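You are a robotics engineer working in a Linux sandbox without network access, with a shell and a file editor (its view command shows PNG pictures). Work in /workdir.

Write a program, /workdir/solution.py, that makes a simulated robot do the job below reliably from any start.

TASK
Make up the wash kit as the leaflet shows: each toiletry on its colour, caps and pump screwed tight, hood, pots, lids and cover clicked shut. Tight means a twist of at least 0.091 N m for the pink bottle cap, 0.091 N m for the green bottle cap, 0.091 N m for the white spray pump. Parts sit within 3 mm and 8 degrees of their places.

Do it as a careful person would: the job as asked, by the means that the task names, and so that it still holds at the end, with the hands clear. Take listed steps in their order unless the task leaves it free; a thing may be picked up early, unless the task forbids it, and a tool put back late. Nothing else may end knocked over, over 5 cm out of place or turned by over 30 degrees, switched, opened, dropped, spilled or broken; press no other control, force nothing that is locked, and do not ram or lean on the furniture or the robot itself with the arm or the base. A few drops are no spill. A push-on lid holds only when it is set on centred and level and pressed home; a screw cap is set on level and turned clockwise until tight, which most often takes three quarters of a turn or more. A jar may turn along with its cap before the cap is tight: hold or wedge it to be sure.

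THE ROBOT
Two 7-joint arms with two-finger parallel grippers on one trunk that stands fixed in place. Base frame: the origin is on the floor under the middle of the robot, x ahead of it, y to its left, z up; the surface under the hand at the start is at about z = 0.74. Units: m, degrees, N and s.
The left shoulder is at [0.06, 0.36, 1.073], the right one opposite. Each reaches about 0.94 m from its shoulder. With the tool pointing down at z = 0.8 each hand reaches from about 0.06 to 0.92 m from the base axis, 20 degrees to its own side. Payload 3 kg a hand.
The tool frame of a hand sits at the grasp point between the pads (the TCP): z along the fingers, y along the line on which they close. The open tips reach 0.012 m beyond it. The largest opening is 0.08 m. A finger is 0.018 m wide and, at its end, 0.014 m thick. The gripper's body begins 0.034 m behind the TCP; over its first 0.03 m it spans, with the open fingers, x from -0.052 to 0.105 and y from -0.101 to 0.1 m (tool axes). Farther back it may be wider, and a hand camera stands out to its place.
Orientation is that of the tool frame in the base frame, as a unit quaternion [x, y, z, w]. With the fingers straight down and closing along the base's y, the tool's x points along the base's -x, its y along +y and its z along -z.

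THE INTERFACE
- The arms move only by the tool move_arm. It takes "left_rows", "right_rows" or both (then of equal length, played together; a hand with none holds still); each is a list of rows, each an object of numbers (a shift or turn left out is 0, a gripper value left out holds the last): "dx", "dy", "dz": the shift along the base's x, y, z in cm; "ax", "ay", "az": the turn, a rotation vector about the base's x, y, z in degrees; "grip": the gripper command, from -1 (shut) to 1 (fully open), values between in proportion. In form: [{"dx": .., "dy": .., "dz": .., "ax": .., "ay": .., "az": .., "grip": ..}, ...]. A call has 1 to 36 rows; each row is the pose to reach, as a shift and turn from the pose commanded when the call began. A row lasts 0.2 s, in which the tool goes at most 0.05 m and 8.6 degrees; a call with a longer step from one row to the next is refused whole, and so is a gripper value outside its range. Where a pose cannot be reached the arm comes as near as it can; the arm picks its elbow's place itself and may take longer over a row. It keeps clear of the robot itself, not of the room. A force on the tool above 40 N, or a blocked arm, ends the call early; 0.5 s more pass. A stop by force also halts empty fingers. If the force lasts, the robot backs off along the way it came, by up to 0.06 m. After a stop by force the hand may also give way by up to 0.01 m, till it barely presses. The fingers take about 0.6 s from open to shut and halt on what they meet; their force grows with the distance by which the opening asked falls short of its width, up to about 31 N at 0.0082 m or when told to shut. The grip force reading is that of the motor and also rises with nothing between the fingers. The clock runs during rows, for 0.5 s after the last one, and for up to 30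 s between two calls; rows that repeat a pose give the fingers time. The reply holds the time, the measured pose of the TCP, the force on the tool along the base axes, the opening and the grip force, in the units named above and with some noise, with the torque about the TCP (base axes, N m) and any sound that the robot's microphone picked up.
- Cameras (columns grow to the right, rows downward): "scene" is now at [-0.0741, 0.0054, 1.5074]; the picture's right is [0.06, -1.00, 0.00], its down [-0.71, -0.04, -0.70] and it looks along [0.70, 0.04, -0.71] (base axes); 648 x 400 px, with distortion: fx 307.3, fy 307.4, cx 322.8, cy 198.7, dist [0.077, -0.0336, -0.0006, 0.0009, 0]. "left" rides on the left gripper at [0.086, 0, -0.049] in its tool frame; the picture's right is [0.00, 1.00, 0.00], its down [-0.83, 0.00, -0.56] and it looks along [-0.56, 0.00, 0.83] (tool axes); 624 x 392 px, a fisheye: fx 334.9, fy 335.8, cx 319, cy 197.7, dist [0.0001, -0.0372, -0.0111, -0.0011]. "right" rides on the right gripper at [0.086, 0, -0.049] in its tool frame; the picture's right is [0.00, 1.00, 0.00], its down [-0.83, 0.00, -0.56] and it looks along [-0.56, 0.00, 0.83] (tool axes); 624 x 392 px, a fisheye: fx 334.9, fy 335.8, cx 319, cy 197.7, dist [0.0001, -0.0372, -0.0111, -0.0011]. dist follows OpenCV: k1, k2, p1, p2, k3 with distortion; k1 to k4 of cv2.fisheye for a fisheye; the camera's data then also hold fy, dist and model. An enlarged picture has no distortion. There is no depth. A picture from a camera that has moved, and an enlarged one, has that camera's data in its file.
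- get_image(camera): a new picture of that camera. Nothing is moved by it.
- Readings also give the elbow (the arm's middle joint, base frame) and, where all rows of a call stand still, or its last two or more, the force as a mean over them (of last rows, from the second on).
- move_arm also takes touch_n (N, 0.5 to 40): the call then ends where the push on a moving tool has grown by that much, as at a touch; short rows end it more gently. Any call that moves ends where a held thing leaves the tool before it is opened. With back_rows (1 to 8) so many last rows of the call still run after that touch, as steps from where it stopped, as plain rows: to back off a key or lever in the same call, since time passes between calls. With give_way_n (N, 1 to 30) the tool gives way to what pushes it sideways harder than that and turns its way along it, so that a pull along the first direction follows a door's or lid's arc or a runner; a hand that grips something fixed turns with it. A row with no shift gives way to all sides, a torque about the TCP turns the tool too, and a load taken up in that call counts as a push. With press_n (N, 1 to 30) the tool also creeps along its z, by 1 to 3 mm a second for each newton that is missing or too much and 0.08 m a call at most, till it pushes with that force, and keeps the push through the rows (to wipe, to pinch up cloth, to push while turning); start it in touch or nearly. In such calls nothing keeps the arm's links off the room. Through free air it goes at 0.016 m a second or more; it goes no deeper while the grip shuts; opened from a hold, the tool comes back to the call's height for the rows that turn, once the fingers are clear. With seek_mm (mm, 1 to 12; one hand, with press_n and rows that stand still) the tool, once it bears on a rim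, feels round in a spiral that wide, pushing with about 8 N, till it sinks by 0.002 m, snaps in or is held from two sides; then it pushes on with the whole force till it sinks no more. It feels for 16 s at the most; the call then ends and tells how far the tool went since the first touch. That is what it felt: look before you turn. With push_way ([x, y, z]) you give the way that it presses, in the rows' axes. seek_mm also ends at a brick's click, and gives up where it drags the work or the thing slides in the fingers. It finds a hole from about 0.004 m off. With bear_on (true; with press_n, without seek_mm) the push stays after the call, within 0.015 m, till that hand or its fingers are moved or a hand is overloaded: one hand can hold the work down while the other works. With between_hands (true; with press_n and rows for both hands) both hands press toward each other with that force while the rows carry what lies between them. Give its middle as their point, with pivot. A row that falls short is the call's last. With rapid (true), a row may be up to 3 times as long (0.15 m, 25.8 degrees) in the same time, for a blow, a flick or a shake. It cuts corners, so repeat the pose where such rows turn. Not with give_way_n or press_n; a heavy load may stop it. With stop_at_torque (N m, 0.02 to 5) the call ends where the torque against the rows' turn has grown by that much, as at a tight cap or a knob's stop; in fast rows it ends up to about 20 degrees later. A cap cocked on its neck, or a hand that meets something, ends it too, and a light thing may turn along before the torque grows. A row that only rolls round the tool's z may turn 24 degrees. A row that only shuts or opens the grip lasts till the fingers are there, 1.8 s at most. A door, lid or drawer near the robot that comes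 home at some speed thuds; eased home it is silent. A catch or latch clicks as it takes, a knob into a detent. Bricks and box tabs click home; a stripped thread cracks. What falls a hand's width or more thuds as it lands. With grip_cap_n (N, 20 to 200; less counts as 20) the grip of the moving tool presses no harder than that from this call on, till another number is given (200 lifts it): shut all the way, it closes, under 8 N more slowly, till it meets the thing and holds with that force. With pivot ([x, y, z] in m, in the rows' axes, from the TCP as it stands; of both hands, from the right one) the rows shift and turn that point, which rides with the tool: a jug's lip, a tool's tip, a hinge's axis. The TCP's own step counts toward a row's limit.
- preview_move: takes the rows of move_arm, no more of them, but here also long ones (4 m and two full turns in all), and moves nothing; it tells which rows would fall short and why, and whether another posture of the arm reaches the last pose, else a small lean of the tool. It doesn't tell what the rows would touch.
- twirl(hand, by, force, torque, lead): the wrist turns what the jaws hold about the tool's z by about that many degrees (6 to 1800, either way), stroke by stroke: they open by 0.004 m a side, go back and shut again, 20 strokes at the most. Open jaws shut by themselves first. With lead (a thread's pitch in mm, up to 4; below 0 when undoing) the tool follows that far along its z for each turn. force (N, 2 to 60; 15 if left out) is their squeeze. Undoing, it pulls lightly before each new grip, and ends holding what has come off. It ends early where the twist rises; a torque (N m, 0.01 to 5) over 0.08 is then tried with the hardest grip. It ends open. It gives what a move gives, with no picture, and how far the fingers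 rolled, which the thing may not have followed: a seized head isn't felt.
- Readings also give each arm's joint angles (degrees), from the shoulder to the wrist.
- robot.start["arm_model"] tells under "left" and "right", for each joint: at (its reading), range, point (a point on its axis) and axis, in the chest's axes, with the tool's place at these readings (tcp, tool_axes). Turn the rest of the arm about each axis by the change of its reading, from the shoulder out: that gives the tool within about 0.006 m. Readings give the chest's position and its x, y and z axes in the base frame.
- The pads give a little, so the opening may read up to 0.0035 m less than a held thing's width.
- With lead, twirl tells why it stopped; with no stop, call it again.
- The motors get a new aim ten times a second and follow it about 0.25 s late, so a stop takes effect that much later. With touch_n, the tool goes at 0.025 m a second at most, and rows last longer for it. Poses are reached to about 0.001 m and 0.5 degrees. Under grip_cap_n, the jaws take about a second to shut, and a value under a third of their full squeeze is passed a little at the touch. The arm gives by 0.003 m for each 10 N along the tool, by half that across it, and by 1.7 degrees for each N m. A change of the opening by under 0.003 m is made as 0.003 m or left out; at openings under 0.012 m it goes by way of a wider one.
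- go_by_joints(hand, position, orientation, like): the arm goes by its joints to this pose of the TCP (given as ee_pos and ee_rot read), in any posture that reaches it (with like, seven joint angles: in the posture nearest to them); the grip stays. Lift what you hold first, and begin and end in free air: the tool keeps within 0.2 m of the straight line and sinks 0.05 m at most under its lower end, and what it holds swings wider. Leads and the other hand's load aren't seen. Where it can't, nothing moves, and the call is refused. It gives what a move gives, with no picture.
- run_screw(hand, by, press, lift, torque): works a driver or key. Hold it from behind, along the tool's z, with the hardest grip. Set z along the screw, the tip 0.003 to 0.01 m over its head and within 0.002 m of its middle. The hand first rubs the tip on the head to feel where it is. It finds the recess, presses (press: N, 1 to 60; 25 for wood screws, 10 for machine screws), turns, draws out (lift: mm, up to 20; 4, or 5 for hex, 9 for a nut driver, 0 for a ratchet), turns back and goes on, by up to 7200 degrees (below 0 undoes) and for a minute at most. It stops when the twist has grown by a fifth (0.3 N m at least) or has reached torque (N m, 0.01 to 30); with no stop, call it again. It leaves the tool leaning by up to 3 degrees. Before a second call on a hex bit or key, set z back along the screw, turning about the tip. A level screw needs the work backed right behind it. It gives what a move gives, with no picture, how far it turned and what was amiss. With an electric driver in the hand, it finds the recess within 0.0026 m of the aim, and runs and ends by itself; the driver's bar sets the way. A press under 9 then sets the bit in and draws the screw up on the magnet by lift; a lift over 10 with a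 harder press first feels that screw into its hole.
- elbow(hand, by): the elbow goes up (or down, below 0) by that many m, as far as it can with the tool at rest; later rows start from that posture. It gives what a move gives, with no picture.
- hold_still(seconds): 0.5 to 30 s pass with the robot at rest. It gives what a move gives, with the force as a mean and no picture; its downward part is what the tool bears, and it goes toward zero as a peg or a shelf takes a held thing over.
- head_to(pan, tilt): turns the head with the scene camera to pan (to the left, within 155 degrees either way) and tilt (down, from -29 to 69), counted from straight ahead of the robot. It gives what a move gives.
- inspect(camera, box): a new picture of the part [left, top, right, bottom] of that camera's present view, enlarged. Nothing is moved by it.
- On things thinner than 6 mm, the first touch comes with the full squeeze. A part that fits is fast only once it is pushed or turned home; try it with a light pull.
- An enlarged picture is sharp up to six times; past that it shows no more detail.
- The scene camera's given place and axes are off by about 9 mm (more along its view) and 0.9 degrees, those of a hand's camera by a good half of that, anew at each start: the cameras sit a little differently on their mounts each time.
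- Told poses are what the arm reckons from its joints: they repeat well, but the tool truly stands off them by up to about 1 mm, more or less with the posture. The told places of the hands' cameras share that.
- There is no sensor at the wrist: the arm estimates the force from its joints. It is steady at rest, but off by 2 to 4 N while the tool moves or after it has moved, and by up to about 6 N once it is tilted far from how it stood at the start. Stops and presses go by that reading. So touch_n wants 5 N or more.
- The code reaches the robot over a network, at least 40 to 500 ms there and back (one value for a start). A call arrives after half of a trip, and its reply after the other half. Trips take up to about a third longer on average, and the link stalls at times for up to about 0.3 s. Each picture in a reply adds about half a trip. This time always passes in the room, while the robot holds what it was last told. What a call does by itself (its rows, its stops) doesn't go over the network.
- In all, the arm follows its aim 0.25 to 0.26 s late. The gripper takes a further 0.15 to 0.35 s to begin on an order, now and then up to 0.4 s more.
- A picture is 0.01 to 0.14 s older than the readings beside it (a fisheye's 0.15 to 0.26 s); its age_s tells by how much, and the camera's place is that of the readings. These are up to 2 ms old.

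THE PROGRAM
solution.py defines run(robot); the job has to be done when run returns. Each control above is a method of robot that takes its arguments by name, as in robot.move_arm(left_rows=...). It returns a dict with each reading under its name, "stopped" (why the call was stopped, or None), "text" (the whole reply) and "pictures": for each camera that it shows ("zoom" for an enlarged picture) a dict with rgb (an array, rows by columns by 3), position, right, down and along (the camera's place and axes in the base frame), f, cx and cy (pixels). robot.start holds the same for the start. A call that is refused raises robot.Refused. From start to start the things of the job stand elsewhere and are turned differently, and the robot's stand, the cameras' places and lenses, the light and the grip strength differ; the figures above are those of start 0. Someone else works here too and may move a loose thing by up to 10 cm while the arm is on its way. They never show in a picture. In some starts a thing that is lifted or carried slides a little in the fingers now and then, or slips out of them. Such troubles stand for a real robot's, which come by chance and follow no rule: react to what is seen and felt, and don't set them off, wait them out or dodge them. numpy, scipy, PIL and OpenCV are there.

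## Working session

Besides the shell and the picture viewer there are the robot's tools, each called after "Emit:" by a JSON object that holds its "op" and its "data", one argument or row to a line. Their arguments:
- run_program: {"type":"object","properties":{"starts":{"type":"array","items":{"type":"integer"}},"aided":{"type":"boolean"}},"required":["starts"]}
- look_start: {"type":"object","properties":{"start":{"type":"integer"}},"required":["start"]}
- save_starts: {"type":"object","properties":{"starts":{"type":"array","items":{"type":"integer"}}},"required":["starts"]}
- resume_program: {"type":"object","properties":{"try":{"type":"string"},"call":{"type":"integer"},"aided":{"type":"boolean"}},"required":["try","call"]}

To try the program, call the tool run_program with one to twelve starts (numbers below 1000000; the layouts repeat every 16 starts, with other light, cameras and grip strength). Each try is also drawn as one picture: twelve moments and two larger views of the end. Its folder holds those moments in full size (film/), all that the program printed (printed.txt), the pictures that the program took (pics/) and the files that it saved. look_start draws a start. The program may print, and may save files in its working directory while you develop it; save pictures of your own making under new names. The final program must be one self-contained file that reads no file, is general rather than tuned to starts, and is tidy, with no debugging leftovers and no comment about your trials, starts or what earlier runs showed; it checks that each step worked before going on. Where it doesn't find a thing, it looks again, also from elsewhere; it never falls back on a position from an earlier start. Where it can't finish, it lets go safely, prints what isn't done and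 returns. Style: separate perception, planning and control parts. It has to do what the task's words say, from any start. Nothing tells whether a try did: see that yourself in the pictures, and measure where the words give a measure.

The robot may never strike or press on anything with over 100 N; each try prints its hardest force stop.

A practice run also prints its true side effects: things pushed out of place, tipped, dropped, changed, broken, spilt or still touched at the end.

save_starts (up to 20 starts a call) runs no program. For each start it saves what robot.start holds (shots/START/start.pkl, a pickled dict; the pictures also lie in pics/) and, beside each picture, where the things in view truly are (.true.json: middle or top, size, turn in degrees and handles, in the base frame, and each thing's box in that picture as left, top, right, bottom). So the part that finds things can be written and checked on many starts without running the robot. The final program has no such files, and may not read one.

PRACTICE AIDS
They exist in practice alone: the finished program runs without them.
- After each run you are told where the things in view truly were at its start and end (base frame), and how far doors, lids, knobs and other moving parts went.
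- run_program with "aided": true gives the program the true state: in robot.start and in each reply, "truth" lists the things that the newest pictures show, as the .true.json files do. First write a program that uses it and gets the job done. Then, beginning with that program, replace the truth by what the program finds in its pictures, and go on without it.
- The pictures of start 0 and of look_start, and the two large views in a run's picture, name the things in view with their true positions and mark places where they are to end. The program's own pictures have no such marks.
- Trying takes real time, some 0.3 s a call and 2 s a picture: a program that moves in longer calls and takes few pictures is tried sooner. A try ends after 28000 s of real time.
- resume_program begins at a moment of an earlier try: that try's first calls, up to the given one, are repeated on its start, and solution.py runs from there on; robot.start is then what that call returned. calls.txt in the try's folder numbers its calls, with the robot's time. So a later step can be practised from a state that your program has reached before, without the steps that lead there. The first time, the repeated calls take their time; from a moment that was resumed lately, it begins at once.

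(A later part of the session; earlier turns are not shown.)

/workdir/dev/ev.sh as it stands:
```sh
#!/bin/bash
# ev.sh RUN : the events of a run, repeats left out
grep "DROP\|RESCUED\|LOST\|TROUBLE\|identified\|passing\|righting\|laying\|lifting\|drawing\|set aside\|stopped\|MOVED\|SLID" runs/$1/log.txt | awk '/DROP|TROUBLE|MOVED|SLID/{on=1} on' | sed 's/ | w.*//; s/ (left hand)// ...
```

Emit:
{"op": "run_program", "data": {
  "starts": [112,113,114,115,116,117,118,119,120,121,122,123],
  "aided": true
}}

```text
start 112: the program ran to its end; ended at 1971 s after 918 calls; force stops 0; side effects: none; picture: runs/057_start112/film.png
truly, at the start (base frame, m): grey wash case middle [0.72, -0.003, 0.752], turned -55.0 degrees; long divider middle [0.888, 0.297, 0.757], turned -117.0 degrees; short divider middle [0.853, 0.316, 0.757], turned -117.0 degrees; short divider middle [0.817, 0.334, 0.757], turned -117.0 degrees; pink travel bottle middle [0.567, 0.065, 0.777], turned -73.0 degrees; white bottle nozzle middle [0.681, -0.214, 0.756], turned -85.0 degrees; green travel bottle middle [0.789, 0.15, 0.777], turned -55.0 degrees; white bottle nozzle middle [0.686, -0.272, 0.756], turned -85.0 degrees; blue spray bottle middle [0.665, 0.259, 0.777], turned -74.0 degrees; orange cream pot middle [0.679, 0.166, 0.753], turned -98.0 degrees; yellow soap holder middle [0.592, 0.154, 0.748], turned -71.0 degrees; small soap cake middle [0.564, 0.346, 0.75], turned -91.0 degrees; small black tube middle [0.552, 0.409, 0.784], turned -63.0 degrees; pink bottle cap middle [0.62, -0.215, 0.752], turned -86.0 degrees; green bottle cap middle [0.627, -0.144, 0.752], turned -59.0 degrees; white spray pump middle [0.693, -0.35, 0.795], turned -85.0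 degrees
truly, at the end (base frame, m): grey wash case middle [0.675, 0.0, 0.752], turned -91.0 degrees; long divider middle [0.675, 0.0, 0.753], turned -91.0 degrees; short divider middle [0.675, 0.027, 0.753], turned 179.0 degrees; short divider middle [0.674, -0.027, 0.753], turned 179.0 degrees; pink travel bottle middle [0.703, 0.054, 0.781], turned -92.0 degrees; white bottle nozzle middle [0.703, 0.054, 0.819], turned -91.0 degrees; green travel bottle middle [0.703, 0.0, 0.781], turned -92.0 degrees; white bottle nozzle middle [0.703, 0.0, 0.819], turned -99.0 degrees; blue spray bottle middle [0.702, -0.054, 0.781], turned -90.0 degrees; orange cream pot middle [0.649, 0.054, 0.757], turned -100.0 degrees; yellow soap holder middle [0.646, 0.001, 0.752], turned -90.0 degrees; small soap cake middle [0.648, 0.001, 0.758], turned 1.0 degrees; small black tube middle [0.648, -0.053, 0.788], turned -91.0 degrees; pink bottle cap middle [0.703, 0.054, 0.819], turned -88.0 degrees; green bottle cap middle [0.703, 0.0, 0.819], turned -62.0 degrees; white spray pump middle [0.702, -0.054, 0.796], turned -93.0 degrees
tube:104 []

start 113: the program ran to its end; ended at 1790 s after 876 calls; force stops 0; side effects: none; picture: runs/057_start113/film.png
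truly, at the start (base frame, m): grey wash case middle [0.697, -0.019, 0.752], turned -86.0 degrees; long divider middle [0.896, 0.296, 0.757], turned -93.0 degrees; short divider middle [0.856, 0.298, 0.757], turned -93.0 degrees; short divider middle [0.816, 0.3, 0.757], turned -93.0 degrees; pink travel bottle middle [0.802, 0.049, 0.777], turned -90.0 degrees; white bottle nozzle middle [0.677, -0.212, 0.756], turned -84.0 degrees; green travel bottle middle [0.831, 0.147, 0.777], turned -74.0 degrees; white bottle nozzle middle [0.684, -0.269, 0.756], turned -84.0 degrees; blue spray bottle middle [0.726, 0.236, 0.777], turned -83.0 degrees; orange cream pot middle [0.636, 0.144, 0.753], turned -81.0 degrees; yellow soap holder middle [0.558, 0.181, 0.748], turned -90.0 degrees; small soap cake middle [0.67, 0.232, 0.75], turned -96.0 degrees; small black tube middle [0.715, 0.45, 0.784], turned -74.0 degrees; pink bottle cap middle [0.585, -0.107, 0.752], turned -128.0 degrees; green bottle cap middle [0.566, -0.177, 0.752], turned -75.0 degrees; white spray pump middle [0.692, -0.347, 0.795], turned -84.0 degrees
truly, at the end (base frame, m): grey wash case middle [0.671, 0.002, 0.752], turned -90.0 degrees; long divider middle [0.672, 0.002, 0.753], turned -90.0 degrees; short divider middle [0.671, 0.029, 0.753], turned 0.0 degrees; short divider middle [0.671, -0.025, 0.753], turned 0.0 degrees; pink travel bottle middle [0.699, 0.057, 0.781], turned -90.0 degrees; white bottle nozzle middle [0.699, 0.057, 0.819], turned -77.0 degrees; green travel bottle middle [0.698, 0.002, 0.781], turned -92.0 degrees; white bottle nozzle middle [0.698, 0.002, 0.819], turned -24.0 degrees; blue spray bottle middle [0.698, -0.052, 0.781], turned -90.0 degrees; orange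 cream pot middle [0.644, 0.056, 0.757], turned -83.0 degrees; yellow soap holder middle [0.643, 0.002, 0.752], turned -89.0 degrees; small soap cake middle [0.642, 0.002, 0.758], turned -91.0 degrees; small black tube middle [0.644, -0.052, 0.788], turned -92.0 degrees; pink bottle cap middle [0.699, 0.057, 0.819], turned -132.0 degrees; green bottle cap middle [0.698, 0.002, 0.819], turned -64.0 degrees; white spray pump middle [0.698, -0.052, 0.796], turned -93.0 degrees
tube:47 []

start 114: the program ran to its end; ended at 1509 s after 826 calls; force stops 0; side effects: none; picture: runs/057_start114/film.png
truly, at the start (base frame, m): grey wash case middle [0.689, 0.006, 0.752], turned -99.0 degrees; long divider middle [0.852, 0.287, 0.757], turned -94.0 degrees; short divider middle [0.812, 0.29, 0.757], turned -94.0 degrees; short divider middle [0.772, 0.293, 0.757], turned -94.0 degrees; pink travel bottle middle [0.728, 0.141, 0.777], turned -83.0 degrees; white bottle nozzle middle [0.722, -0.203, 0.756], turned -105.0 degrees; green travel bottle middle [0.676, 0.212, 0.777], turned -51.0 degrees; white bottle nozzle middle [0.707, -0.259, 0.756], turned -105.0 degrees; blue spray bottle middle [0.679, 0.327, 0.777], turned -93.0 degrees; orange cream pot middle [0.573, 0.167, 0.753], turned -96.0 degrees; yellow soap holder middle [0.573, 0.247, 0.748], turned -81.0 degrees; small soap cake middle [0.601, 0.347, 0.75], turned -92.0 degrees; small black tube middle [0.603, 0.417, 0.784], turned -91.0 degrees; pink bottle cap middle [0.553, -0.208, 0.752], turned -61.0 degrees; green bottle cap middle [0.611, -0.168, 0.752], turned -57.0 degrees; white spray pump middle [0.686, -0.335, 0.795], turned -105.0 degrees
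truly, at the end (base frame, m): grey wash case middle [0.672, 0.002, 0.752], turned -91.0 degrees; long divider middle [0.672, 0.002, 0.753], turned -91.0 degrees; short divider middle [0.672, 0.029, 0.753], turned -1.0 degrees; short divider middle [0.671, -0.025, 0.753], turned -1.0 degrees; pink travel bottle middle [0.7, 0.055, 0.781], turned -93.0 degrees; white bottle nozzle middle [0.7, 0.055, 0.819], turned -110.0 degrees; green travel bottle middle [0.7, 0.002, 0.781], turned -91.0 degrees; white bottle nozzle middle [0.7, 0.002, 0.819], turned -116.0 degrees; blue spray bottle middle [0.698, -0.053, 0.781], turned -91.0 degrees; orange cream pot middle [0.645, 0.056, 0.757], turned -97.0 degrees; yellow soap holder middle [0.645, 0.004, 0.752], turned -92.0 degrees; small soap cake middle [0.645, 0.005, 0.758], turned -178.0 degrees; small black tube middle [0.645, -0.053, 0.788], turned -91.0 degrees; pink bottle cap middle [0.7, 0.055, 0.819], turned -64.0 degrees; green bottle cap middle [0.7, 0.002, 0.819], turned -59.0 degrees; white spray pump middle [0.698, -0.053, 0.796], turned -104.0 degrees
tube:32 []

start 115: the program ran to its end; ended at 1696 s after 886 calls; force stops 0; side effects: none; picture: runs/057_start115/film.png
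truly, at the start (base frame, m): grey wash case middle [0.706, -0.019, 0.752], turned -95.0 degrees; long divider middle [0.852, 0.275, 0.757], turned -85.0 degrees; short divider middle [0.812, 0.271, 0.757], turned -85.0 degrees; short divider middle [0.772, 0.267, 0.757], turned -85.0 degrees; pink travel bottle middle [0.825, 0.11, 0.777], turned -104.0 degrees; white bottle nozzle middle [0.711, -0.228, 0.756], turned -99.0 degrees; green travel bottle middle [0.702, 0.155, 0.777], turned -119.0 degrees; white bottle nozzle middle [0.702, -0.286, 0.756], turned -99.0 degrees; blue spray bottle middle [0.684, 0.319, 0.777], turned -84.0 degrees; orange cream pot middle [0.579, 0.126, 0.753], turned -107.0 degrees; yellow soap holder middle [0.693, 0.244, 0.748], turned -106.0 degrees; small soap cake middle [0.601, 0.325, 0.75], turned -108.0 degrees; small black tube middle [0.571, 0.391, 0.784], turned -86.0 degrees; pink bottle cap middle [0.704, -0.159, 0.752], turned -87.0 degrees; green bottle cap middle [0.634, -0.142, 0.752], turned -81.0 degrees; white spray pump middle [0.69, -0.363, 0.795], turned -99.0 degrees
truly, at the end (base frame, m): grey wash case middle [0.671, 0.0, 0.752], turned -90.0 degrees; long divider middle [0.671, 0.001, 0.753], turned -90.0 degrees; short divider middle [0.671, 0.027, 0.753], turned 0.0 degrees; short divider middle [0.671, -0.027, 0.753], turned 0.0 degrees; pink travel bottle middle [0.699, 0.054, 0.781], turned -91.0 degrees; white bottle nozzle middle [0.699, 0.054, 0.819], turned -109.0 degrees; green travel bottle middle [0.699, -0.001, 0.781], turned -90.0 degrees; white bottle nozzle middle [0.699, -0.001, 0.819], turned -109.0 degrees; blue spray bottle middle [0.698, -0.054, 0.781], turned -89.0 degrees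; orange cream pot middle [0.645, 0.055, 0.757], turned -108.0 degrees; yellow soap holder middle [0.644, 0.001, 0.752], turned 180.0 degrees; small soap cake middle [0.646, 0.001, 0.758], turned 177.0 degrees; small black tube middle [0.644, -0.053, 0.788], turned -90.0 degrees; pink bottle cap middle [0.699, 0.054, 0.819], turned -102.0 degrees; green bottle cap middle [0.699, -0.001, 0.819], turned -82.0 degrees; white spray pump middle [0.698, -0.054, 0.796], turned -103.0 degrees
tube:58 []

start 116: the program ran to its end; ended at 1656 s after 811 calls; force stops 0; side effects: none; picture: runs/057_start116/film.png
truly, at the start (base frame, m): grey wash case middle [0.754, 0.012, 0.752], turned -81.0 degrees; long divider middle [0.854, 0.326, 0.757], turned -98.0 degrees; short divider middle [0.814, 0.331, 0.757], turned -98.0 degrees; short divider middle [0.775, 0.337, 0.757], turned -98.0 degrees; pink travel bottle middle [0.685, 0.146, 0.777], turned -105.0 degrees; white bottle nozzle middle [0.668, -0.227, 0.756], turned -76.0 degrees; green travel bottle middle [0.791, 0.166, 0.777], turned -101.0 degrees; white bottle nozzle middle [0.682, -0.283, 0.756], turned -76.0 degrees; blue spray bottle middle [0.705, 0.263, 0.777], turned -100.0 degrees; orange cream pot middle [0.64, 0.074, 0.753], turned -87.0 degrees; yellow soap holder middle [0.602, 0.223, 0.748], turned -60.0 degrees; small soap cake middle [0.646, 0.334, 0.75], turned -89.0 degrees; small black tube middle [0.551, 0.385, 0.784], turned -71.0 degrees; pink bottle cap middle [0.556, -0.131, 0.752], turned -84.0 degrees; green bottle cap middle [0.564, -0.026, 0.752], turned -78.0 degrees; white spray pump middle [0.701, -0.358, 0.795], turned -76.0 degrees
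truly, at the end (base frame, m): grey wash case middle [0.673, 0.001, 0.752], turned -91.0 degrees; long divider middle [0.673, 0.001, 0.753], turned -91.0 degrees; short divider middle [0.672, 0.028, 0.753], turned -1.0 degrees; short divider middle [0.672, -0.026, 0.753], turned 0.0 degrees; pink travel bottle middle [0.701, 0.055, 0.781], turned -91.0 degrees; white bottle nozzle middle [0.701, 0.055, 0.819], turned -73.0 degrees; green travel bottle middle [0.7, 0.001, 0.781], turned -91.0 degrees; white bottle nozzle middle [0.7, 0.001, 0.819], turned -19.0 degrees; blue spray bottle middle [0.699, -0.053, 0.781], turned -91.0 degrees; orange cream pot middle [0.646, 0.055, 0.757], turned -118.0 degrees; yellow soap holder middle [0.645, 0.0, 0.752], turned -90.0 degrees; small soap cake middle [0.646, -0.001, 0.758], turned -2.0 degrees; small black tube middle [0.645, -0.053, 0.788], turned -91.0 degrees; pink bottle cap middle [0.701, 0.055, 0.819], turned -85.0 degrees; green bottle cap middle [0.7, 0.001, 0.819], turned -73.0 degrees; white spray pump middle [0.699, -0.053, 0.796], turned -75.0 degrees
tube:32 []

start 117: the program ran to its end; ended at 2026 s after 937 calls; force stops 1, the hardest at 45 N; side effects: none; picture: runs/057_start117/film.png
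truly, at the start (base frame, m): grey wash case middle [0.754, 0.005, 0.752], turned -94.0 degrees; long divider middle [0.854, 0.261, 0.757], turned -94.0 degrees; short divider middle [0.814, 0.264, 0.757], turned -94.0 degrees; short divider middle [0.774, 0.266, 0.757], turned -94.0 degrees; pink travel bottle middle [0.638, 0.065, 0.777], turned -109.0 degrees; white bottle nozzle middle [0.684, -0.207, 0.756], turned -85.0 degrees; green travel bottle middle [0.706, 0.239, 0.777], turned -96.0 degrees; white bottle nozzle middle [0.689, -0.265, 0.756], turned -85.0 degrees; blue spray bottle middle [0.691, 0.332, 0.777], turned -96.0 degrees; orange cream pot middle [0.669, 0.157, 0.753], turned -104.0 degrees; yellow soap holder middle [0.591, 0.235, 0.748], turned -97.0 degrees; small soap cake middle [0.579, 0.325, 0.75], turned -73.0 degrees; small black tube middle [0.657, 0.463, 0.784], turned -43.0 degrees; pink bottle cap middle [0.553, -0.251, 0.752], turned -105.0 degrees; green bottle cap middle [0.638, -0.038, 0.752], turned -87.0 degrees; white spray pump middle [0.696, -0.343, 0.795], turned -85.0 degrees
truly, at the end (base frame, m): grey wash case middle [0.673, 0.004, 0.752], turned -90.0 degrees; long divider middle [0.673, 0.004, 0.753], turned -90.0 degrees; short divider middle [0.673, 0.031, 0.753], turned 0.0 degrees; short divider middle [0.672, -0.022, 0.753], turned 0.0 degrees; pink travel bottle middle [0.7, 0.057, 0.781], turned -89.0 degrees; white bottle nozzle middle [0.7, 0.057, 0.819], turned -81.0 degrees; green travel bottle middle [0.701, 0.005, 0.781], turned -90.0 degrees; white bottle nozzle middle [0.701, 0.005, 0.819], turned -8.0 degrees; blue spray bottle middle [0.7, -0.049, 0.781], turned -90.0 degrees; orange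 cream pot middle [0.645, 0.058, 0.757], turned -151.0 degrees; yellow soap holder middle [0.646, 0.003, 0.752], turned -90.0 degrees; small soap cake middle [0.647, 0.003, 0.758], turned 180.0 degrees; small black tube middle [0.645, -0.048, 0.788], turned 89.0 degrees; pink bottle cap middle [0.7, 0.057, 0.819], turned -101.0 degrees; green bottle cap middle [0.701, 0.005, 0.819], turned -88.0 degrees; white spray pump middle [0.7, -0.049, 0.796], turned -91.0 degrees
tube:67 []

start 118: the program ran to its end; ended at 1621 s after 921 calls; force stops 0; side effects: none; picture: runs/057_start118/film.png
truly, at the start (base frame, m): grey wash case middle [0.756, -0.02, 0.752], turned -72.0 degrees; long divider middle [0.864, 0.257, 0.757], turned -92.0 degrees; short divider middle [0.824, 0.258, 0.757], turned -92.0 degrees; short divider middle [0.784, 0.259, 0.757], turned -92.0 degrees; pink travel bottle middle [0.696, 0.131, 0.777], turned -94.0 degrees; white bottle nozzle middle [0.692, -0.228, 0.756], turned -93.0 degrees; green travel bottle middle [0.69, 0.219, 0.777], turned -82.0 degrees; white bottle nozzle middle [0.688, -0.286, 0.756], turned -93.0 degrees; blue spray bottle middle [0.667, 0.313, 0.777], turned -66.0 degrees; orange cream pot middle [0.563, 0.069, 0.753], turned -84.0 degrees; yellow soap holder middle [0.553, 0.258, 0.748], turned -88.0 degrees; small soap cake middle [0.559, 0.352, 0.75], turned -96.0 degrees; small black tube middle [0.614, 0.399, 0.784], turned -71.0 degrees; pink bottle cap middle [0.559, -0.218, 0.752], turned -129.0 degrees; green bottle cap middle [0.631, -0.158, 0.752], turned -99.0 degrees; white spray pump middle [0.684, -0.364, 0.795], turned -93.0 degrees
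truly, at the end (base frame, m): grey wash case middle [0.674, 0.004, 0.752], turned -90.0 degrees; long divider middle [0.674, 0.004, 0.753], turned -90.0 degrees; short divider middle [0.674, 0.03, 0.753], turned 0.0 degrees; short divider middle [0.674, -0.024, 0.753], turned 0.0 degrees; pink travel bottle middle [0.701, 0.056, 0.781], turned -92.0 degrees; white bottle nozzle middle [0.701, 0.056, 0.819], turned -95.0 degrees; green travel bottle middle [0.701, 0.004, 0.781], turned -93.0 degrees; white bottle nozzle middle [0.702, 0.004, 0.819], turned -113.0 degrees; blue spray bottle middle [0.7, -0.05, 0.781], turned -91.0 degrees; orange cream pot middle [0.647, 0.057, 0.757], turned -85.0 degrees; yellow soap holder middle [0.646, 0.003, 0.752], turned -90.0 degrees; small soap cake middle [0.646, 0.002, 0.758], turned 0.0 degrees; small black tube middle [0.647, -0.05, 0.788], turned -91.0 degrees; pink bottle cap middle [0.701, 0.056, 0.819], turned -146.0 degrees; green bottle cap middle [0.701, 0.004, 0.819], turned -102.0 degrees; white spray pump middle [0.7, -0.05, 0.796], turned -93.0 degrees
tube:35 []

start 119: the program ran to its end; ended at 1855 s after 922 calls; force stops 0; side effects: none; picture: runs/057_start119/film.png
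truly, at the start (base frame, m): grey wash case middle [0.696, 0.001, 0.752], turned -109.0 degrees; long divider middle [0.885, 0.318, 0.757], turned -101.0 degrees; short divider middle [0.845, 0.325, 0.757], turned -101.0 degrees; short divider middle [0.806, 0.332, 0.757], turned -101.0 degrees; pink travel bottle middle [0.686, 0.164, 0.777], turned -79.0 degrees; white bottle nozzle middle [0.733, -0.159, 0.756], turned -105.0 degrees; green travel bottle middle [0.714, 0.246, 0.777], turned -102.0 degrees; white bottle nozzle middle [0.718, -0.215, 0.756], turned -105.0 degrees; blue spray bottle middle [0.673, 0.31, 0.777], turned -103.0 degrees; orange cream pot middle [0.569, 0.103, 0.753], turned -102.0 degrees; yellow soap holder middle [0.59, 0.214, 0.748], turned -93.0 degrees; small soap cake middle [0.579, 0.324, 0.75], turned -85.0 degrees; small black tube middle [0.642, 0.459, 0.784], turned -90.0 degrees; pink bottle cap middle [0.596, -0.227, 0.752], turned -55.0 degrees; green bottle cap middle [0.616, -0.16, 0.752], turned -88.0 degrees; white spray pump middle [0.697, -0.29, 0.795], turned -105.0 degrees
truly, at the end (base frame, m): grey wash case middle [0.673, 0.005, 0.752], turned -90.0 degrees; long divider middle [0.674, 0.005, 0.753], turned -90.0 degrees; short divider middle [0.673, 0.032, 0.753], turned 0.0 degrees; short divider middle [0.673, -0.022, 0.753], turned 0.0 degrees; pink travel bottle middle [0.701, 0.058, 0.781], turned -91.0 degrees; white bottle nozzle middle [0.701, 0.058, 0.819], turned -127.0 degrees; green travel bottle middle [0.702, 0.004, 0.781], turned -92.0 degrees; white bottle nozzle middle [0.702, 0.004, 0.819], turned -111.0 degrees; blue spray bottle middle [0.7, -0.049, 0.781], turned -90.0 degrees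; orange cream pot middle [0.65, 0.059, 0.757], turned -101.0 degrees; yellow soap holder middle [0.648, 0.007, 0.752], turned -92.0 degrees; small soap cake middle [0.65, 0.006, 0.758], turned -2.0 degrees; small black tube middle [0.647, -0.049, 0.788], turned -91.0 degrees; pink bottle cap middle [0.701, 0.058, 0.819], turned -58.0 degrees; green bottle cap middle [0.702, 0.004, 0.819], turned -89.0 degrees; white spray pump middle [0.7, -0.049, 0.796], turned -105.0 degrees
tube:44 []

start 120: the program ran to its end; ended at 2061 s after 1106 calls; force stops 8, the hardest at 55 N; side effects: none; picture: runs/057_start120/film.png
truly, at the start (base frame, m): grey wash case middle [0.698, 0.003, 0.752], turned -103.0 degrees; long divider middle [0.902, 0.158, 0.757], turned -89.0 degrees; short divider middle [0.862, 0.157, 0.757], turned -89.0 degrees; short divider middle [0.822, 0.157, 0.757], turned -89.0 degrees; pink travel bottle middle [0.576, 0.06, 0.777], turned -56.0 degrees; white bottle nozzle middle [0.677, -0.235, 0.756], turned -93.0 degrees; green travel bottle middle [0.743, 0.202, 0.777], turned -92.0 degrees; white bottle nozzle middle [0.675, -0.293, 0.756], turned -93.0 degrees; blue spray bottle middle [0.689, 0.329, 0.777], turned -103.0 degrees; orange cream pot middle [0.622, 0.168, 0.753], turned -86.0 degrees; yellow soap holder middle [0.592, 0.262, 0.748], turned -54.0 degrees; small soap cake middle [0.696, 0.27, 0.75], turned -100.0 degrees; small black tube middle [0.569, 0.416, 0.784], turned -97.0 degrees; pink bottle cap middle [0.651, -0.135, 0.752], turned -73.0 degrees; green bottle cap middle [0.564, -0.044, 0.752], turned -59.0 degrees; white spray pump middle [0.671, -0.37, 0.795], turned -93.0 degrees
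truly, at the end (base frame, m): grey wash case middle [0.684, -0.024, 0.752], turned -104.0 degrees; long divider middle [0.684, -0.024, 0.753], turned -104.0 degrees; short divider middle [0.69, 0.002, 0.753], turned -14.0 degrees; short divider middle [0.677, -0.05, 0.753], turned -14.0 degrees; pink travel bottle middle [0.724, 0.022, 0.781], turned -103.0 degrees; white bottle nozzle middle [0.724, 0.022, 0.819], turned -90.0 degrees; green travel bottle middle [0.711, -0.03, 0.781], turned -103.0 degrees; white bottle nozzle middle [0.71, -0.03, 0.819], turned -5.0 degrees; blue spray bottle middle [0.679, -0.193, 0.76], turned -117.0 degrees; orange cream pot middle [0.67, 0.035, 0.757], turned -86.0 degrees; yellow soap holder middle [0.656, -0.018, 0.752], turned -103.0 degrees; small soap cake middle [0.655, -0.018, 0.758], turned -15.0 degrees; small black tube middle [0.645, -0.069, 0.788], turned -103.0 degrees; pink bottle cap middle [0.724, 0.022, 0.819], turned -27.0 degrees; green bottle cap middle [0.711, -0.03, 0.819], turned -59.0 degrees; white spray pump middle [0.665, -0.186, 0.76], turned 63.0 degrees
LOST ['hood'] s are from after the stop); the commanded pose is now the measured one; tube:33 []

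start 121: the program ran to its end; ended at 1521 s after 826 calls; force stops 0; side effects: none; picture: runs/057_start121/film.png
truly, at the start (base frame, m): grey wash case middle [0.775, -0.003, 0.752], turned -63.0 degrees; long divider middle [0.838, 0.251, 0.757], turned -85.0 degrees; short divider middle [0.798, 0.248, 0.757], turned -85.0 degrees; short divider middle [0.758, 0.245, 0.757], turned -85.0 degrees; pink travel bottle middle [0.584, 0.042, 0.777], turned -77.0 degrees; white bottle nozzle middle [0.731, -0.268, 0.756], turned -92.0 degrees; green travel bottle middle [0.671, 0.179, 0.777], turned -94.0 degrees; white bottle nozzle middle [0.729, -0.326, 0.756], turned -92.0 degrees; blue spray bottle middle [0.683, 0.268, 0.777], turned -72.0 degrees; orange cream pot middle [0.586, 0.127, 0.753], turned -118.0 degrees; yellow soap holder middle [0.592, 0.217, 0.748], turned -93.0 degrees; small soap cake middle [0.581, 0.309, 0.75], turned -71.0 degrees; small black tube middle [0.611, 0.451, 0.784], turned -84.0 degrees; pink bottle cap middle [0.671, -0.153, 0.752], turned -119.0 degrees; green bottle cap middle [0.573, -0.15, 0.752], turned -69.0 degrees; white spray pump middle [0.726, -0.404, 0.795], turned -92.0 degrees
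truly, at the end (base frame, m): grey wash case middle [0.672, 0.002, 0.752], turned -91.0 degrees; long divider middle [0.672, 0.002, 0.753], turned -92.0 degrees; short divider middle [0.673, 0.029, 0.753], turned 179.0 degrees; short divider middle [0.672, -0.025, 0.753], turned -1.0 degrees; pink travel bottle middle [0.701, 0.055, 0.781], turned -92.0 degrees; white bottle nozzle middle [0.701, 0.055, 0.819], turned -97.0 degrees; green travel bottle middle [0.699, 0.002, 0.781], turned -92.0 degrees; white bottle nozzle middle [0.699, 0.003, 0.819], turned -135.0 degrees; blue spray bottle middle [0.698, -0.052, 0.781], turned -90.0 degrees; orange cream pot middle [0.646, 0.057, 0.757], turned -119.0 degrees; yellow soap holder middle [0.644, 0.002, 0.752], turned -91.0 degrees; small soap cake middle [0.643, 0.002, 0.758], turned -1.0 degrees; small black tube middle [0.645, -0.051, 0.788], turned 87.0 degrees; pink bottle cap middle [0.701, 0.055, 0.819], turned -122.0 degrees; green bottle cap middle [0.699, 0.002, 0.819], turned -71.0 degrees; white spray pump middle [0.698, -0.052, 0.796], turned -93.0 degrees
tube:62 []

start 122: the program ran to its end; ended at 1523 s after 836 calls; force stops 0; side effects: none; picture: runs/057_start122/film.png
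truly, at the start (base frame, m): grey wash case middle [0.737, -0.017, 0.752], turned -88.0 degrees; long divider middle [0.856, 0.237, 0.757], turned -93.0 degrees; short divider middle [0.816, 0.239, 0.757], turned -93.0 degrees; short divider middle [0.776, 0.242, 0.757], turned -93.0 degrees; pink travel bottle middle [0.612, 0.064, 0.777], turned -83.0 degrees; white bottle nozzle middle [0.668, -0.233, 0.756], turned -83.0 degrees; green travel bottle middle [0.69, 0.209, 0.777], turned -94.0 degrees; white bottle nozzle middle [0.675, -0.291, 0.756], turned -83.0 degrees; blue spray bottle middle [0.69, 0.308, 0.777], turned -60.0 degrees; orange cream pot middle [0.622, 0.14, 0.753], turned -80.0 degrees; yellow soap holder middle [0.596, 0.253, 0.748], turned -95.0 degrees; small soap cake middle [0.612, 0.312, 0.75], turned -88.0 degrees; small black tube middle [0.65, 0.461, 0.784], turned -79.0 degrees; pink bottle cap middle [0.65, -0.145, 0.752], turned -52.0 degrees; green bottle cap middle [0.591, -0.045, 0.752], turned -90.0 degrees; white spray pump middle [0.684, -0.368, 0.795], turned -83.0 degrees
truly, at the end (base frame, m): grey wash case middle [0.672, 0.004, 0.752], turned -84.0 degrees; long divider middle [0.672, 0.004, 0.753], turned -84.0 degrees; short divider middle [0.669, 0.03, 0.753], turned 6.0 degrees; short divider middle [0.675, -0.023, 0.753], turned 6.0 degrees; pink travel bottle middle [0.694, 0.061, 0.781], turned -85.0 degrees; white bottle nozzle middle [0.694, 0.061, 0.819], turned -94.0 degrees; green travel bottle middle [0.7, 0.007, 0.781], turned -84.0 degrees; white bottle nozzle middle [0.7, 0.007, 0.819], turned -98.0 degrees; blue spray bottle middle [0.705, -0.046, 0.781], turned -85.0 degrees; orange cream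 pot middle [0.639, 0.055, 0.757], turned -104.0 degrees; yellow soap holder middle [0.646, 0.001, 0.752], turned -174.0 degrees; small soap cake middle [0.647, 0.0, 0.758], turned -174.0 degrees; small black tube middle [0.651, -0.052, 0.788], turned -86.0 degrees; pink bottle cap middle [0.694, 0.061, 0.819], turned -49.0 degrees; green bottle cap middle [0.7, 0.007, 0.819], turned -83.0 degrees; white spray pump middle [0.705, -0.046, 0.796], turned -87.0 degrees
tube:32 []

start 123: the program ran to its end; ended at 1702 s after 817 calls; force stops 0; side effects: none; picture: runs/057_start123/film.png
truly, at the start (base frame, m): grey wash case middle [0.721, 0.02, 0.752], turned -91.0 degrees; long divider middle [0.92, 0.285, 0.757], turned -111.0 degrees; short divider middle [0.882, 0.299, 0.757], turned -111.0 degrees; short divider middle [0.845, 0.313, 0.757], turned -111.0 degrees; pink travel bottle middle [0.587, 0.058, 0.777], turned -77.0 degrees; white bottle nozzle middle [0.691, -0.146, 0.756], turned -92.0 degrees; green travel bottle middle [0.664, 0.173, 0.777], turned -100.0 degrees; white bottle nozzle middle [0.689, -0.204, 0.756], turned -92.0 degrees; blue spray bottle middle [0.706, 0.293, 0.777], turned -103.0 degrees; orange cream pot middle [0.584, 0.161, 0.753], turned -92.0 degrees; yellow soap holder middle [0.569, 0.25, 0.748], turned -87.0 degrees; small soap cake middle [0.588, 0.322, 0.75], turned -134.0 degrees; small black tube middle [0.612, 0.416, 0.784], turned -50.0 degrees; pink bottle cap middle [0.56, -0.252, 0.752], turned -128.0 degrees; green bottle cap middle [0.617, -0.132, 0.752], turned -55.0 degrees; white spray pump middle [0.686, -0.282, 0.795], turned -92.0 degrees
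truly, at the end (base frame, m): grey wash case middle [0.674, 0.001, 0.752], turned -97.0 degrees; long divider middle [0.674, 0.001, 0.753], turned -97.0 degrees; short divider middle [0.677, 0.028, 0.753], turned 173.0 degrees; short divider middle [0.67, -0.026, 0.753], turned -8.0 degrees; pink travel bottle middle [0.707, 0.052, 0.781], turned -97.0 degrees; white bottle nozzle middle [0.707, 0.052, 0.819], turned -100.0 degrees; green travel bottle middle [0.702, -0.002, 0.781], turned -97.0 degrees; white bottle nozzle middle [0.702, -0.002, 0.819], turned -13.0 degrees; blue spray bottle middle [0.695, -0.056, 0.781], turned -98.0 degrees; orange cream pot middle [0.655, 0.058, 0.757], turned -100.0 degrees; yellow soap holder middle [0.647, 0.005, 0.752], turned -97.0 degrees; small soap cake middle [0.648, 0.005, 0.758], turned -4.0 degrees; small black tube middle [0.64, -0.05, 0.788], turned -97.0 degrees; pink bottle cap middle [0.707, 0.052, 0.819], turned -132.0 degrees; green bottle cap middle [0.702, -0.002, 0.819], turned -59.0 degrees; white spray pump middle [0.695, -0.056, 0.796], turned -102.0 degrees
tube:32 []
```

```bash
cd /workdir; W=170 dev/ev.sh 057_start120 | head -60; grep -n "== step" runs/057_start120/log.txt; echo; grep -n -B14 -A6 "stopped #" runs/057_start117/log.txt | grep -v POSTURE | cut -c1-210
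```

```text
#319 TROUBLE the pump is not where it was
#324   identified pump (598.3 -165.5 740.2 y142.0) 0.92 fallen ERR [-0.8 1.3] 
#330   identified pump (597.8 -166.2 741.9 y141.6) 0.85 fallen ERR [-1.0 0.7] 
#338   identified pump (597.6 -165.8 742.0 y141.6) 0.83 fallen ERR [-1.2 1.0] 
#342   righting pump left take [-128.4 -1.6 0.0] put [-148.5 -72.0 -0.0] tilts 70.37 0.00 [0.0 9.2 58.7] (694.6 -84.7 753.3 y121.5) 0
#343   righting pump left take [-128.4 -1.6 0.0] put [-148.5 -72.0 -0.0] tilts 70.37 0.00 [0.0 9.2 58.7] (694.6 -84.7 753.3 y121.5) 0
#346 TROUBLE there is no way to take the pump
#351 set aside pink cap (653.0 -139.5 740.2 y-90.0) (550.0 60.0 739.6 y-90.0)
#372   identified pump (621.0 -192.0 755.5 y139.6) 0.85 fallen ERR [-1.1 1.8] 
#375   laying pump right take [-130.4 -28.0 0.0] put [45.0 -30.0 0.0] tilts 92.02 90.00 [0.0 2.6 59.5] (609.4 -130.6 753.2 y-45.0) 0.00
      TRUE SLIDE pump [0.2 0.1 1.8] tilt 91
#383   SLID
#397   identified pump (608.7 -129.5 754.0 y-44.6) 0.82 fallen ERR [-0.6 0.8] 
#400   righting pump right take [-134.6 -42.7 -0.0] put [61.5 48.0 0.0] tilts 90.67 0.00 [0.0 5.9 66.4] (694.4 -84.1 753.2 y151.5) 0
#403 TROUBLE the right hand fell short
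#411   identified pump (608.6 -129.5 754.5 y-44.5) 0.81 fallen ERR [-0.6 0.8] 
#414   righting pump right take [-134.5 -42.9 0.0] put [61.4 48.0 0.0] tilts 90.86 0.00 [0.0 5.9 66.4] (694.4 -84.3 753.2 y151.4) 0
#417 TROUBLE the right hand fell short
#425   identified pump (609.1 -130.3 752.7 y-45.3) 0.81 fallen ERR [-0.5 0.4] 
#428   righting pump right take [-135.3 -41.3 -0.0] put [61.4 48.0 -0.0] tilts 89.34 0.00 [0.0 5.9 66.4] (694.2 -84.3 753.1 y151.4) 0
#447   identified pump (694.4 -84.1 752.9 y-103.5) 1.08 blue bottle ERR [1.4 1.9] 
#455   identified pump (692.8 -85.1 753.3 y-103.5) 1.07 blue bottle ERR [-0.2 0.9] 
#667   SLID
#707 TROUBLE the hood does not go in
      stopped #708 stopped in row 15 (right hand): the force on the tool passed its limit at 48 N (the readings are from after the stop)
#708 TROUBLE the right hand was stopped: stopped in row 15 (right hand): the force on the tool passed its limit at 48 N (the readings are from after the stop)
      stopped #709 stopped in row 7 (right hand): the force on the tool passed its limit at 46 N (the readings are from after the stop)
#709 TROUBLE the right hand was stopped: stopped in row 7 (right hand): the force on the tool passed its limit at 46 N (the readings are from after the stop)
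      stopped #710 stopped in row 5 (right hand): the force on the tool passed its limit at 52 N (the readings are from after the stop)
#710 TROUBLE the right hand was stopped: stopped in row 5 (right hand): the force on the tool passed its limit at 52 N (the readings are from after the stop)
      stopped #711 stopped in row 5 (right hand): the force on the tool passed its limit at 47 N (the readings are from after the stop)
#711 TROUBLE the right hand was stopped: stopped in row 5 (right hand): the force on the tool passed its limit at 47 N (the readings are from after the stop)
      stopped #712 stopped in row 5 (right hand): the force on the tool passed its limit at 55 N (the readings are from after the stop)
#712 TROUBLE the right hand was stopped: stopped in row 5 (right hand): the force on the tool passed its limit at 55 N (the readings are from after the stop)
      stopped #713 stopped in row 5 (right hand): the force on the tool passed its limit at 54 N (the readings are from after the stop)
#713 TROUBLE the right hand was stopped: stopped in row 5 (right hand): the force on the tool passed its limit at 54 N (the readings are from after the stop)
      stopped #714 stopped in row 5 (right hand): the force on the tool passed its limit at 55 N (the readings are from after the stop)
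#714 TROUBLE the right hand was stopped: stopped in row 5 (right hand): the force on the tool passed its limit at 55 N (the readings are from after the stop)
    raise Trouble(f"the {self.side} hand was stopped: {self.stopped}")
<run_path>.Trouble: the right hand was stopped: stopped in row 5 (right hand): the force on the tool passed its limit at 55 N (the readings are from after the stop)
LOST ['hood']
DROP tube row 21/33 at (590.4 -8.6 771.5 y-102.0) gap to case 19
#786 TROUBLE the tube is not where it was
#790   identified tube (589.5 -6.5 739.5 y-104.2) 0.86 None ERR [-0.5 1.5] -1
#796   identified tube (589.7 -6.8 739.5 y-101.9) 0.89 None ERR [-0.3 1.2] 1
RESCUED tube
#897 TROUBLE there is no way to take the soap lid
#903 TROUBLE there is no way to take the soap lid
#908 set aside cover (819.5 -324.9 739.9 y-104.9) (770.0 -400.0 739.6 y-104.9)
#929 set aside soap lid (840.1 -165.3 739.8 y-116.6) (730.0 -170.0 739.6 y-116.6)
      stopped #938 stopped in row 5 (right hand): the force on the tool passed its limit at 40 N (the readings are from after the stop)
#938 TROUBLE the right hand was stopped: stopped in row 5 (right hand): the force on the tool passed its limit at 40 N (the readings are from after the stop)
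#946   MOVED soap lid
#948   identified soap lid (833.8 -176.5 739.5 y-116.7) 0.87 None
#957 set aside soap lid (834.6 -177.1 739.8 y-117.0) (730.0 -170.0 739.6 y-117.0)
#1003   MOVED hood
#1005   identified hood (618.3 -325.4 739.5 y-90.0) 0.87 None
#1021 TROUBLE the fingers met something beside the pot lid
#1033 TROUBLE the fingers met something beside the pot lid
47:== step 0 done; resume ck01 at call 61; t 146 cpu 33
80:== step 1 done; resume ck02 at call 98; t 208 cpu 5
120:== step 2 done; resume ck03 at call 125; t 253 cpu 9
193:== step 3 done; resume ck04 at call 190; t 368 cpu 17
273:== step 4 done; resume ck05 at call 256; t 476 cpu 8
493:== step 5 done; resume ck06 at call 511; t 985 cpu 62
661:== step 6 done; resume ck07 at call 722; t 1373 cpu 12
754:== step 7 done; resume ck08 at call 817; t 1545 cpu 13
808:== step 8 done; resume ck09 at call 889; t 1664 cpu 9
991:== step 9 done; resume ck10 at call 1104; t 2055 cpu 33

594-#714     still soap 0.87
595-#714     still purple pot 0.87
596-#714     still soap lid 0.87
597-#716   saw case (673.2 3.6 739.6 y-90.1) 1.00 moved [-0.2 0.1 -0.1] -0.00 ERR [0.2 0.6] -0
599-#718   saw soap (579.3 326.0 740.2 y-73.0) 1.00 moved [-0.1 0.9 0.4] -0.32 ERR [0.3 1.0] 0
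600-      preview #719 right hand would fall short: row 3, 5 (row 3: the arm would meet the other arm; short by 0.007 m and 34.0 degrees; another posture of the arm reaches the last pose)
601-      preview #720 right hand would fall short: row 3, 4, 5 (row 3: the arm would meet the other arm; short by 0.009 m and 49.0 degrees; another posture of the arm reaches the last pose)
602-      preview #721 right hand would fall short: row 1, 2, 3, 4 (row 1: the arm would meet the other arm; short by 0.009 m and 11.0 degrees; another posture of the arm reaches the last pose)
603-      preview #722 right hand would fall short: row 3, 5 (row 3: the arm would meet the other arm; short by 0.007 m and 34.0 degrees; another posture of the arm reaches the last pose)
604-      preview #723 right hand would fall short: row 3, 4, 5 (row 3: the arm would meet the other arm; short by 0.009 m and 49.0 degrees; another posture of the arm reaches the last pose)
605-      preview #724 right hand would fall short: row 1, 2, 3, 4 (row 1: the arm would meet the other arm; short by 0.009 m and 11.0 degrees; another posture of the arm reaches the last pose)
606-#724 TROUBLE there is no way to take the soap | w9.9 f[-0.5 0.1 0.6] 
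608:      stopped #725 stopped in row 7 (left hand): the force on the tool passed its limit at 45 N (the readings are from after the stop) (hand on the other arm); the comma
609-#725 TROUBLE the right hand was stopped: stopped in row 7 (left hand): the force on the tool passed its limit at 45 N (the readings are from after the stop) (hand on the other arm); the commanded pose is no
610-#728   look over
611-#728     still soap 0.87
612-#730   saw soap (579.0 324.7 739.6 y-72.9) 1.00 moved [-0.3 -1.3 0.6] 0.06 ERR [-0.0 -0.3] 0
613-#731   plan soap left 1.09 take [17.1 -15.0 0.0] put [17.1 -15.0 0.0] at [-0.3 0.0 22.9] drop 0.00
614-#731 set aside soap (579.0 324.7 739.6 y-72.9) (560.0 350.0 739.0 y-72.9)
```

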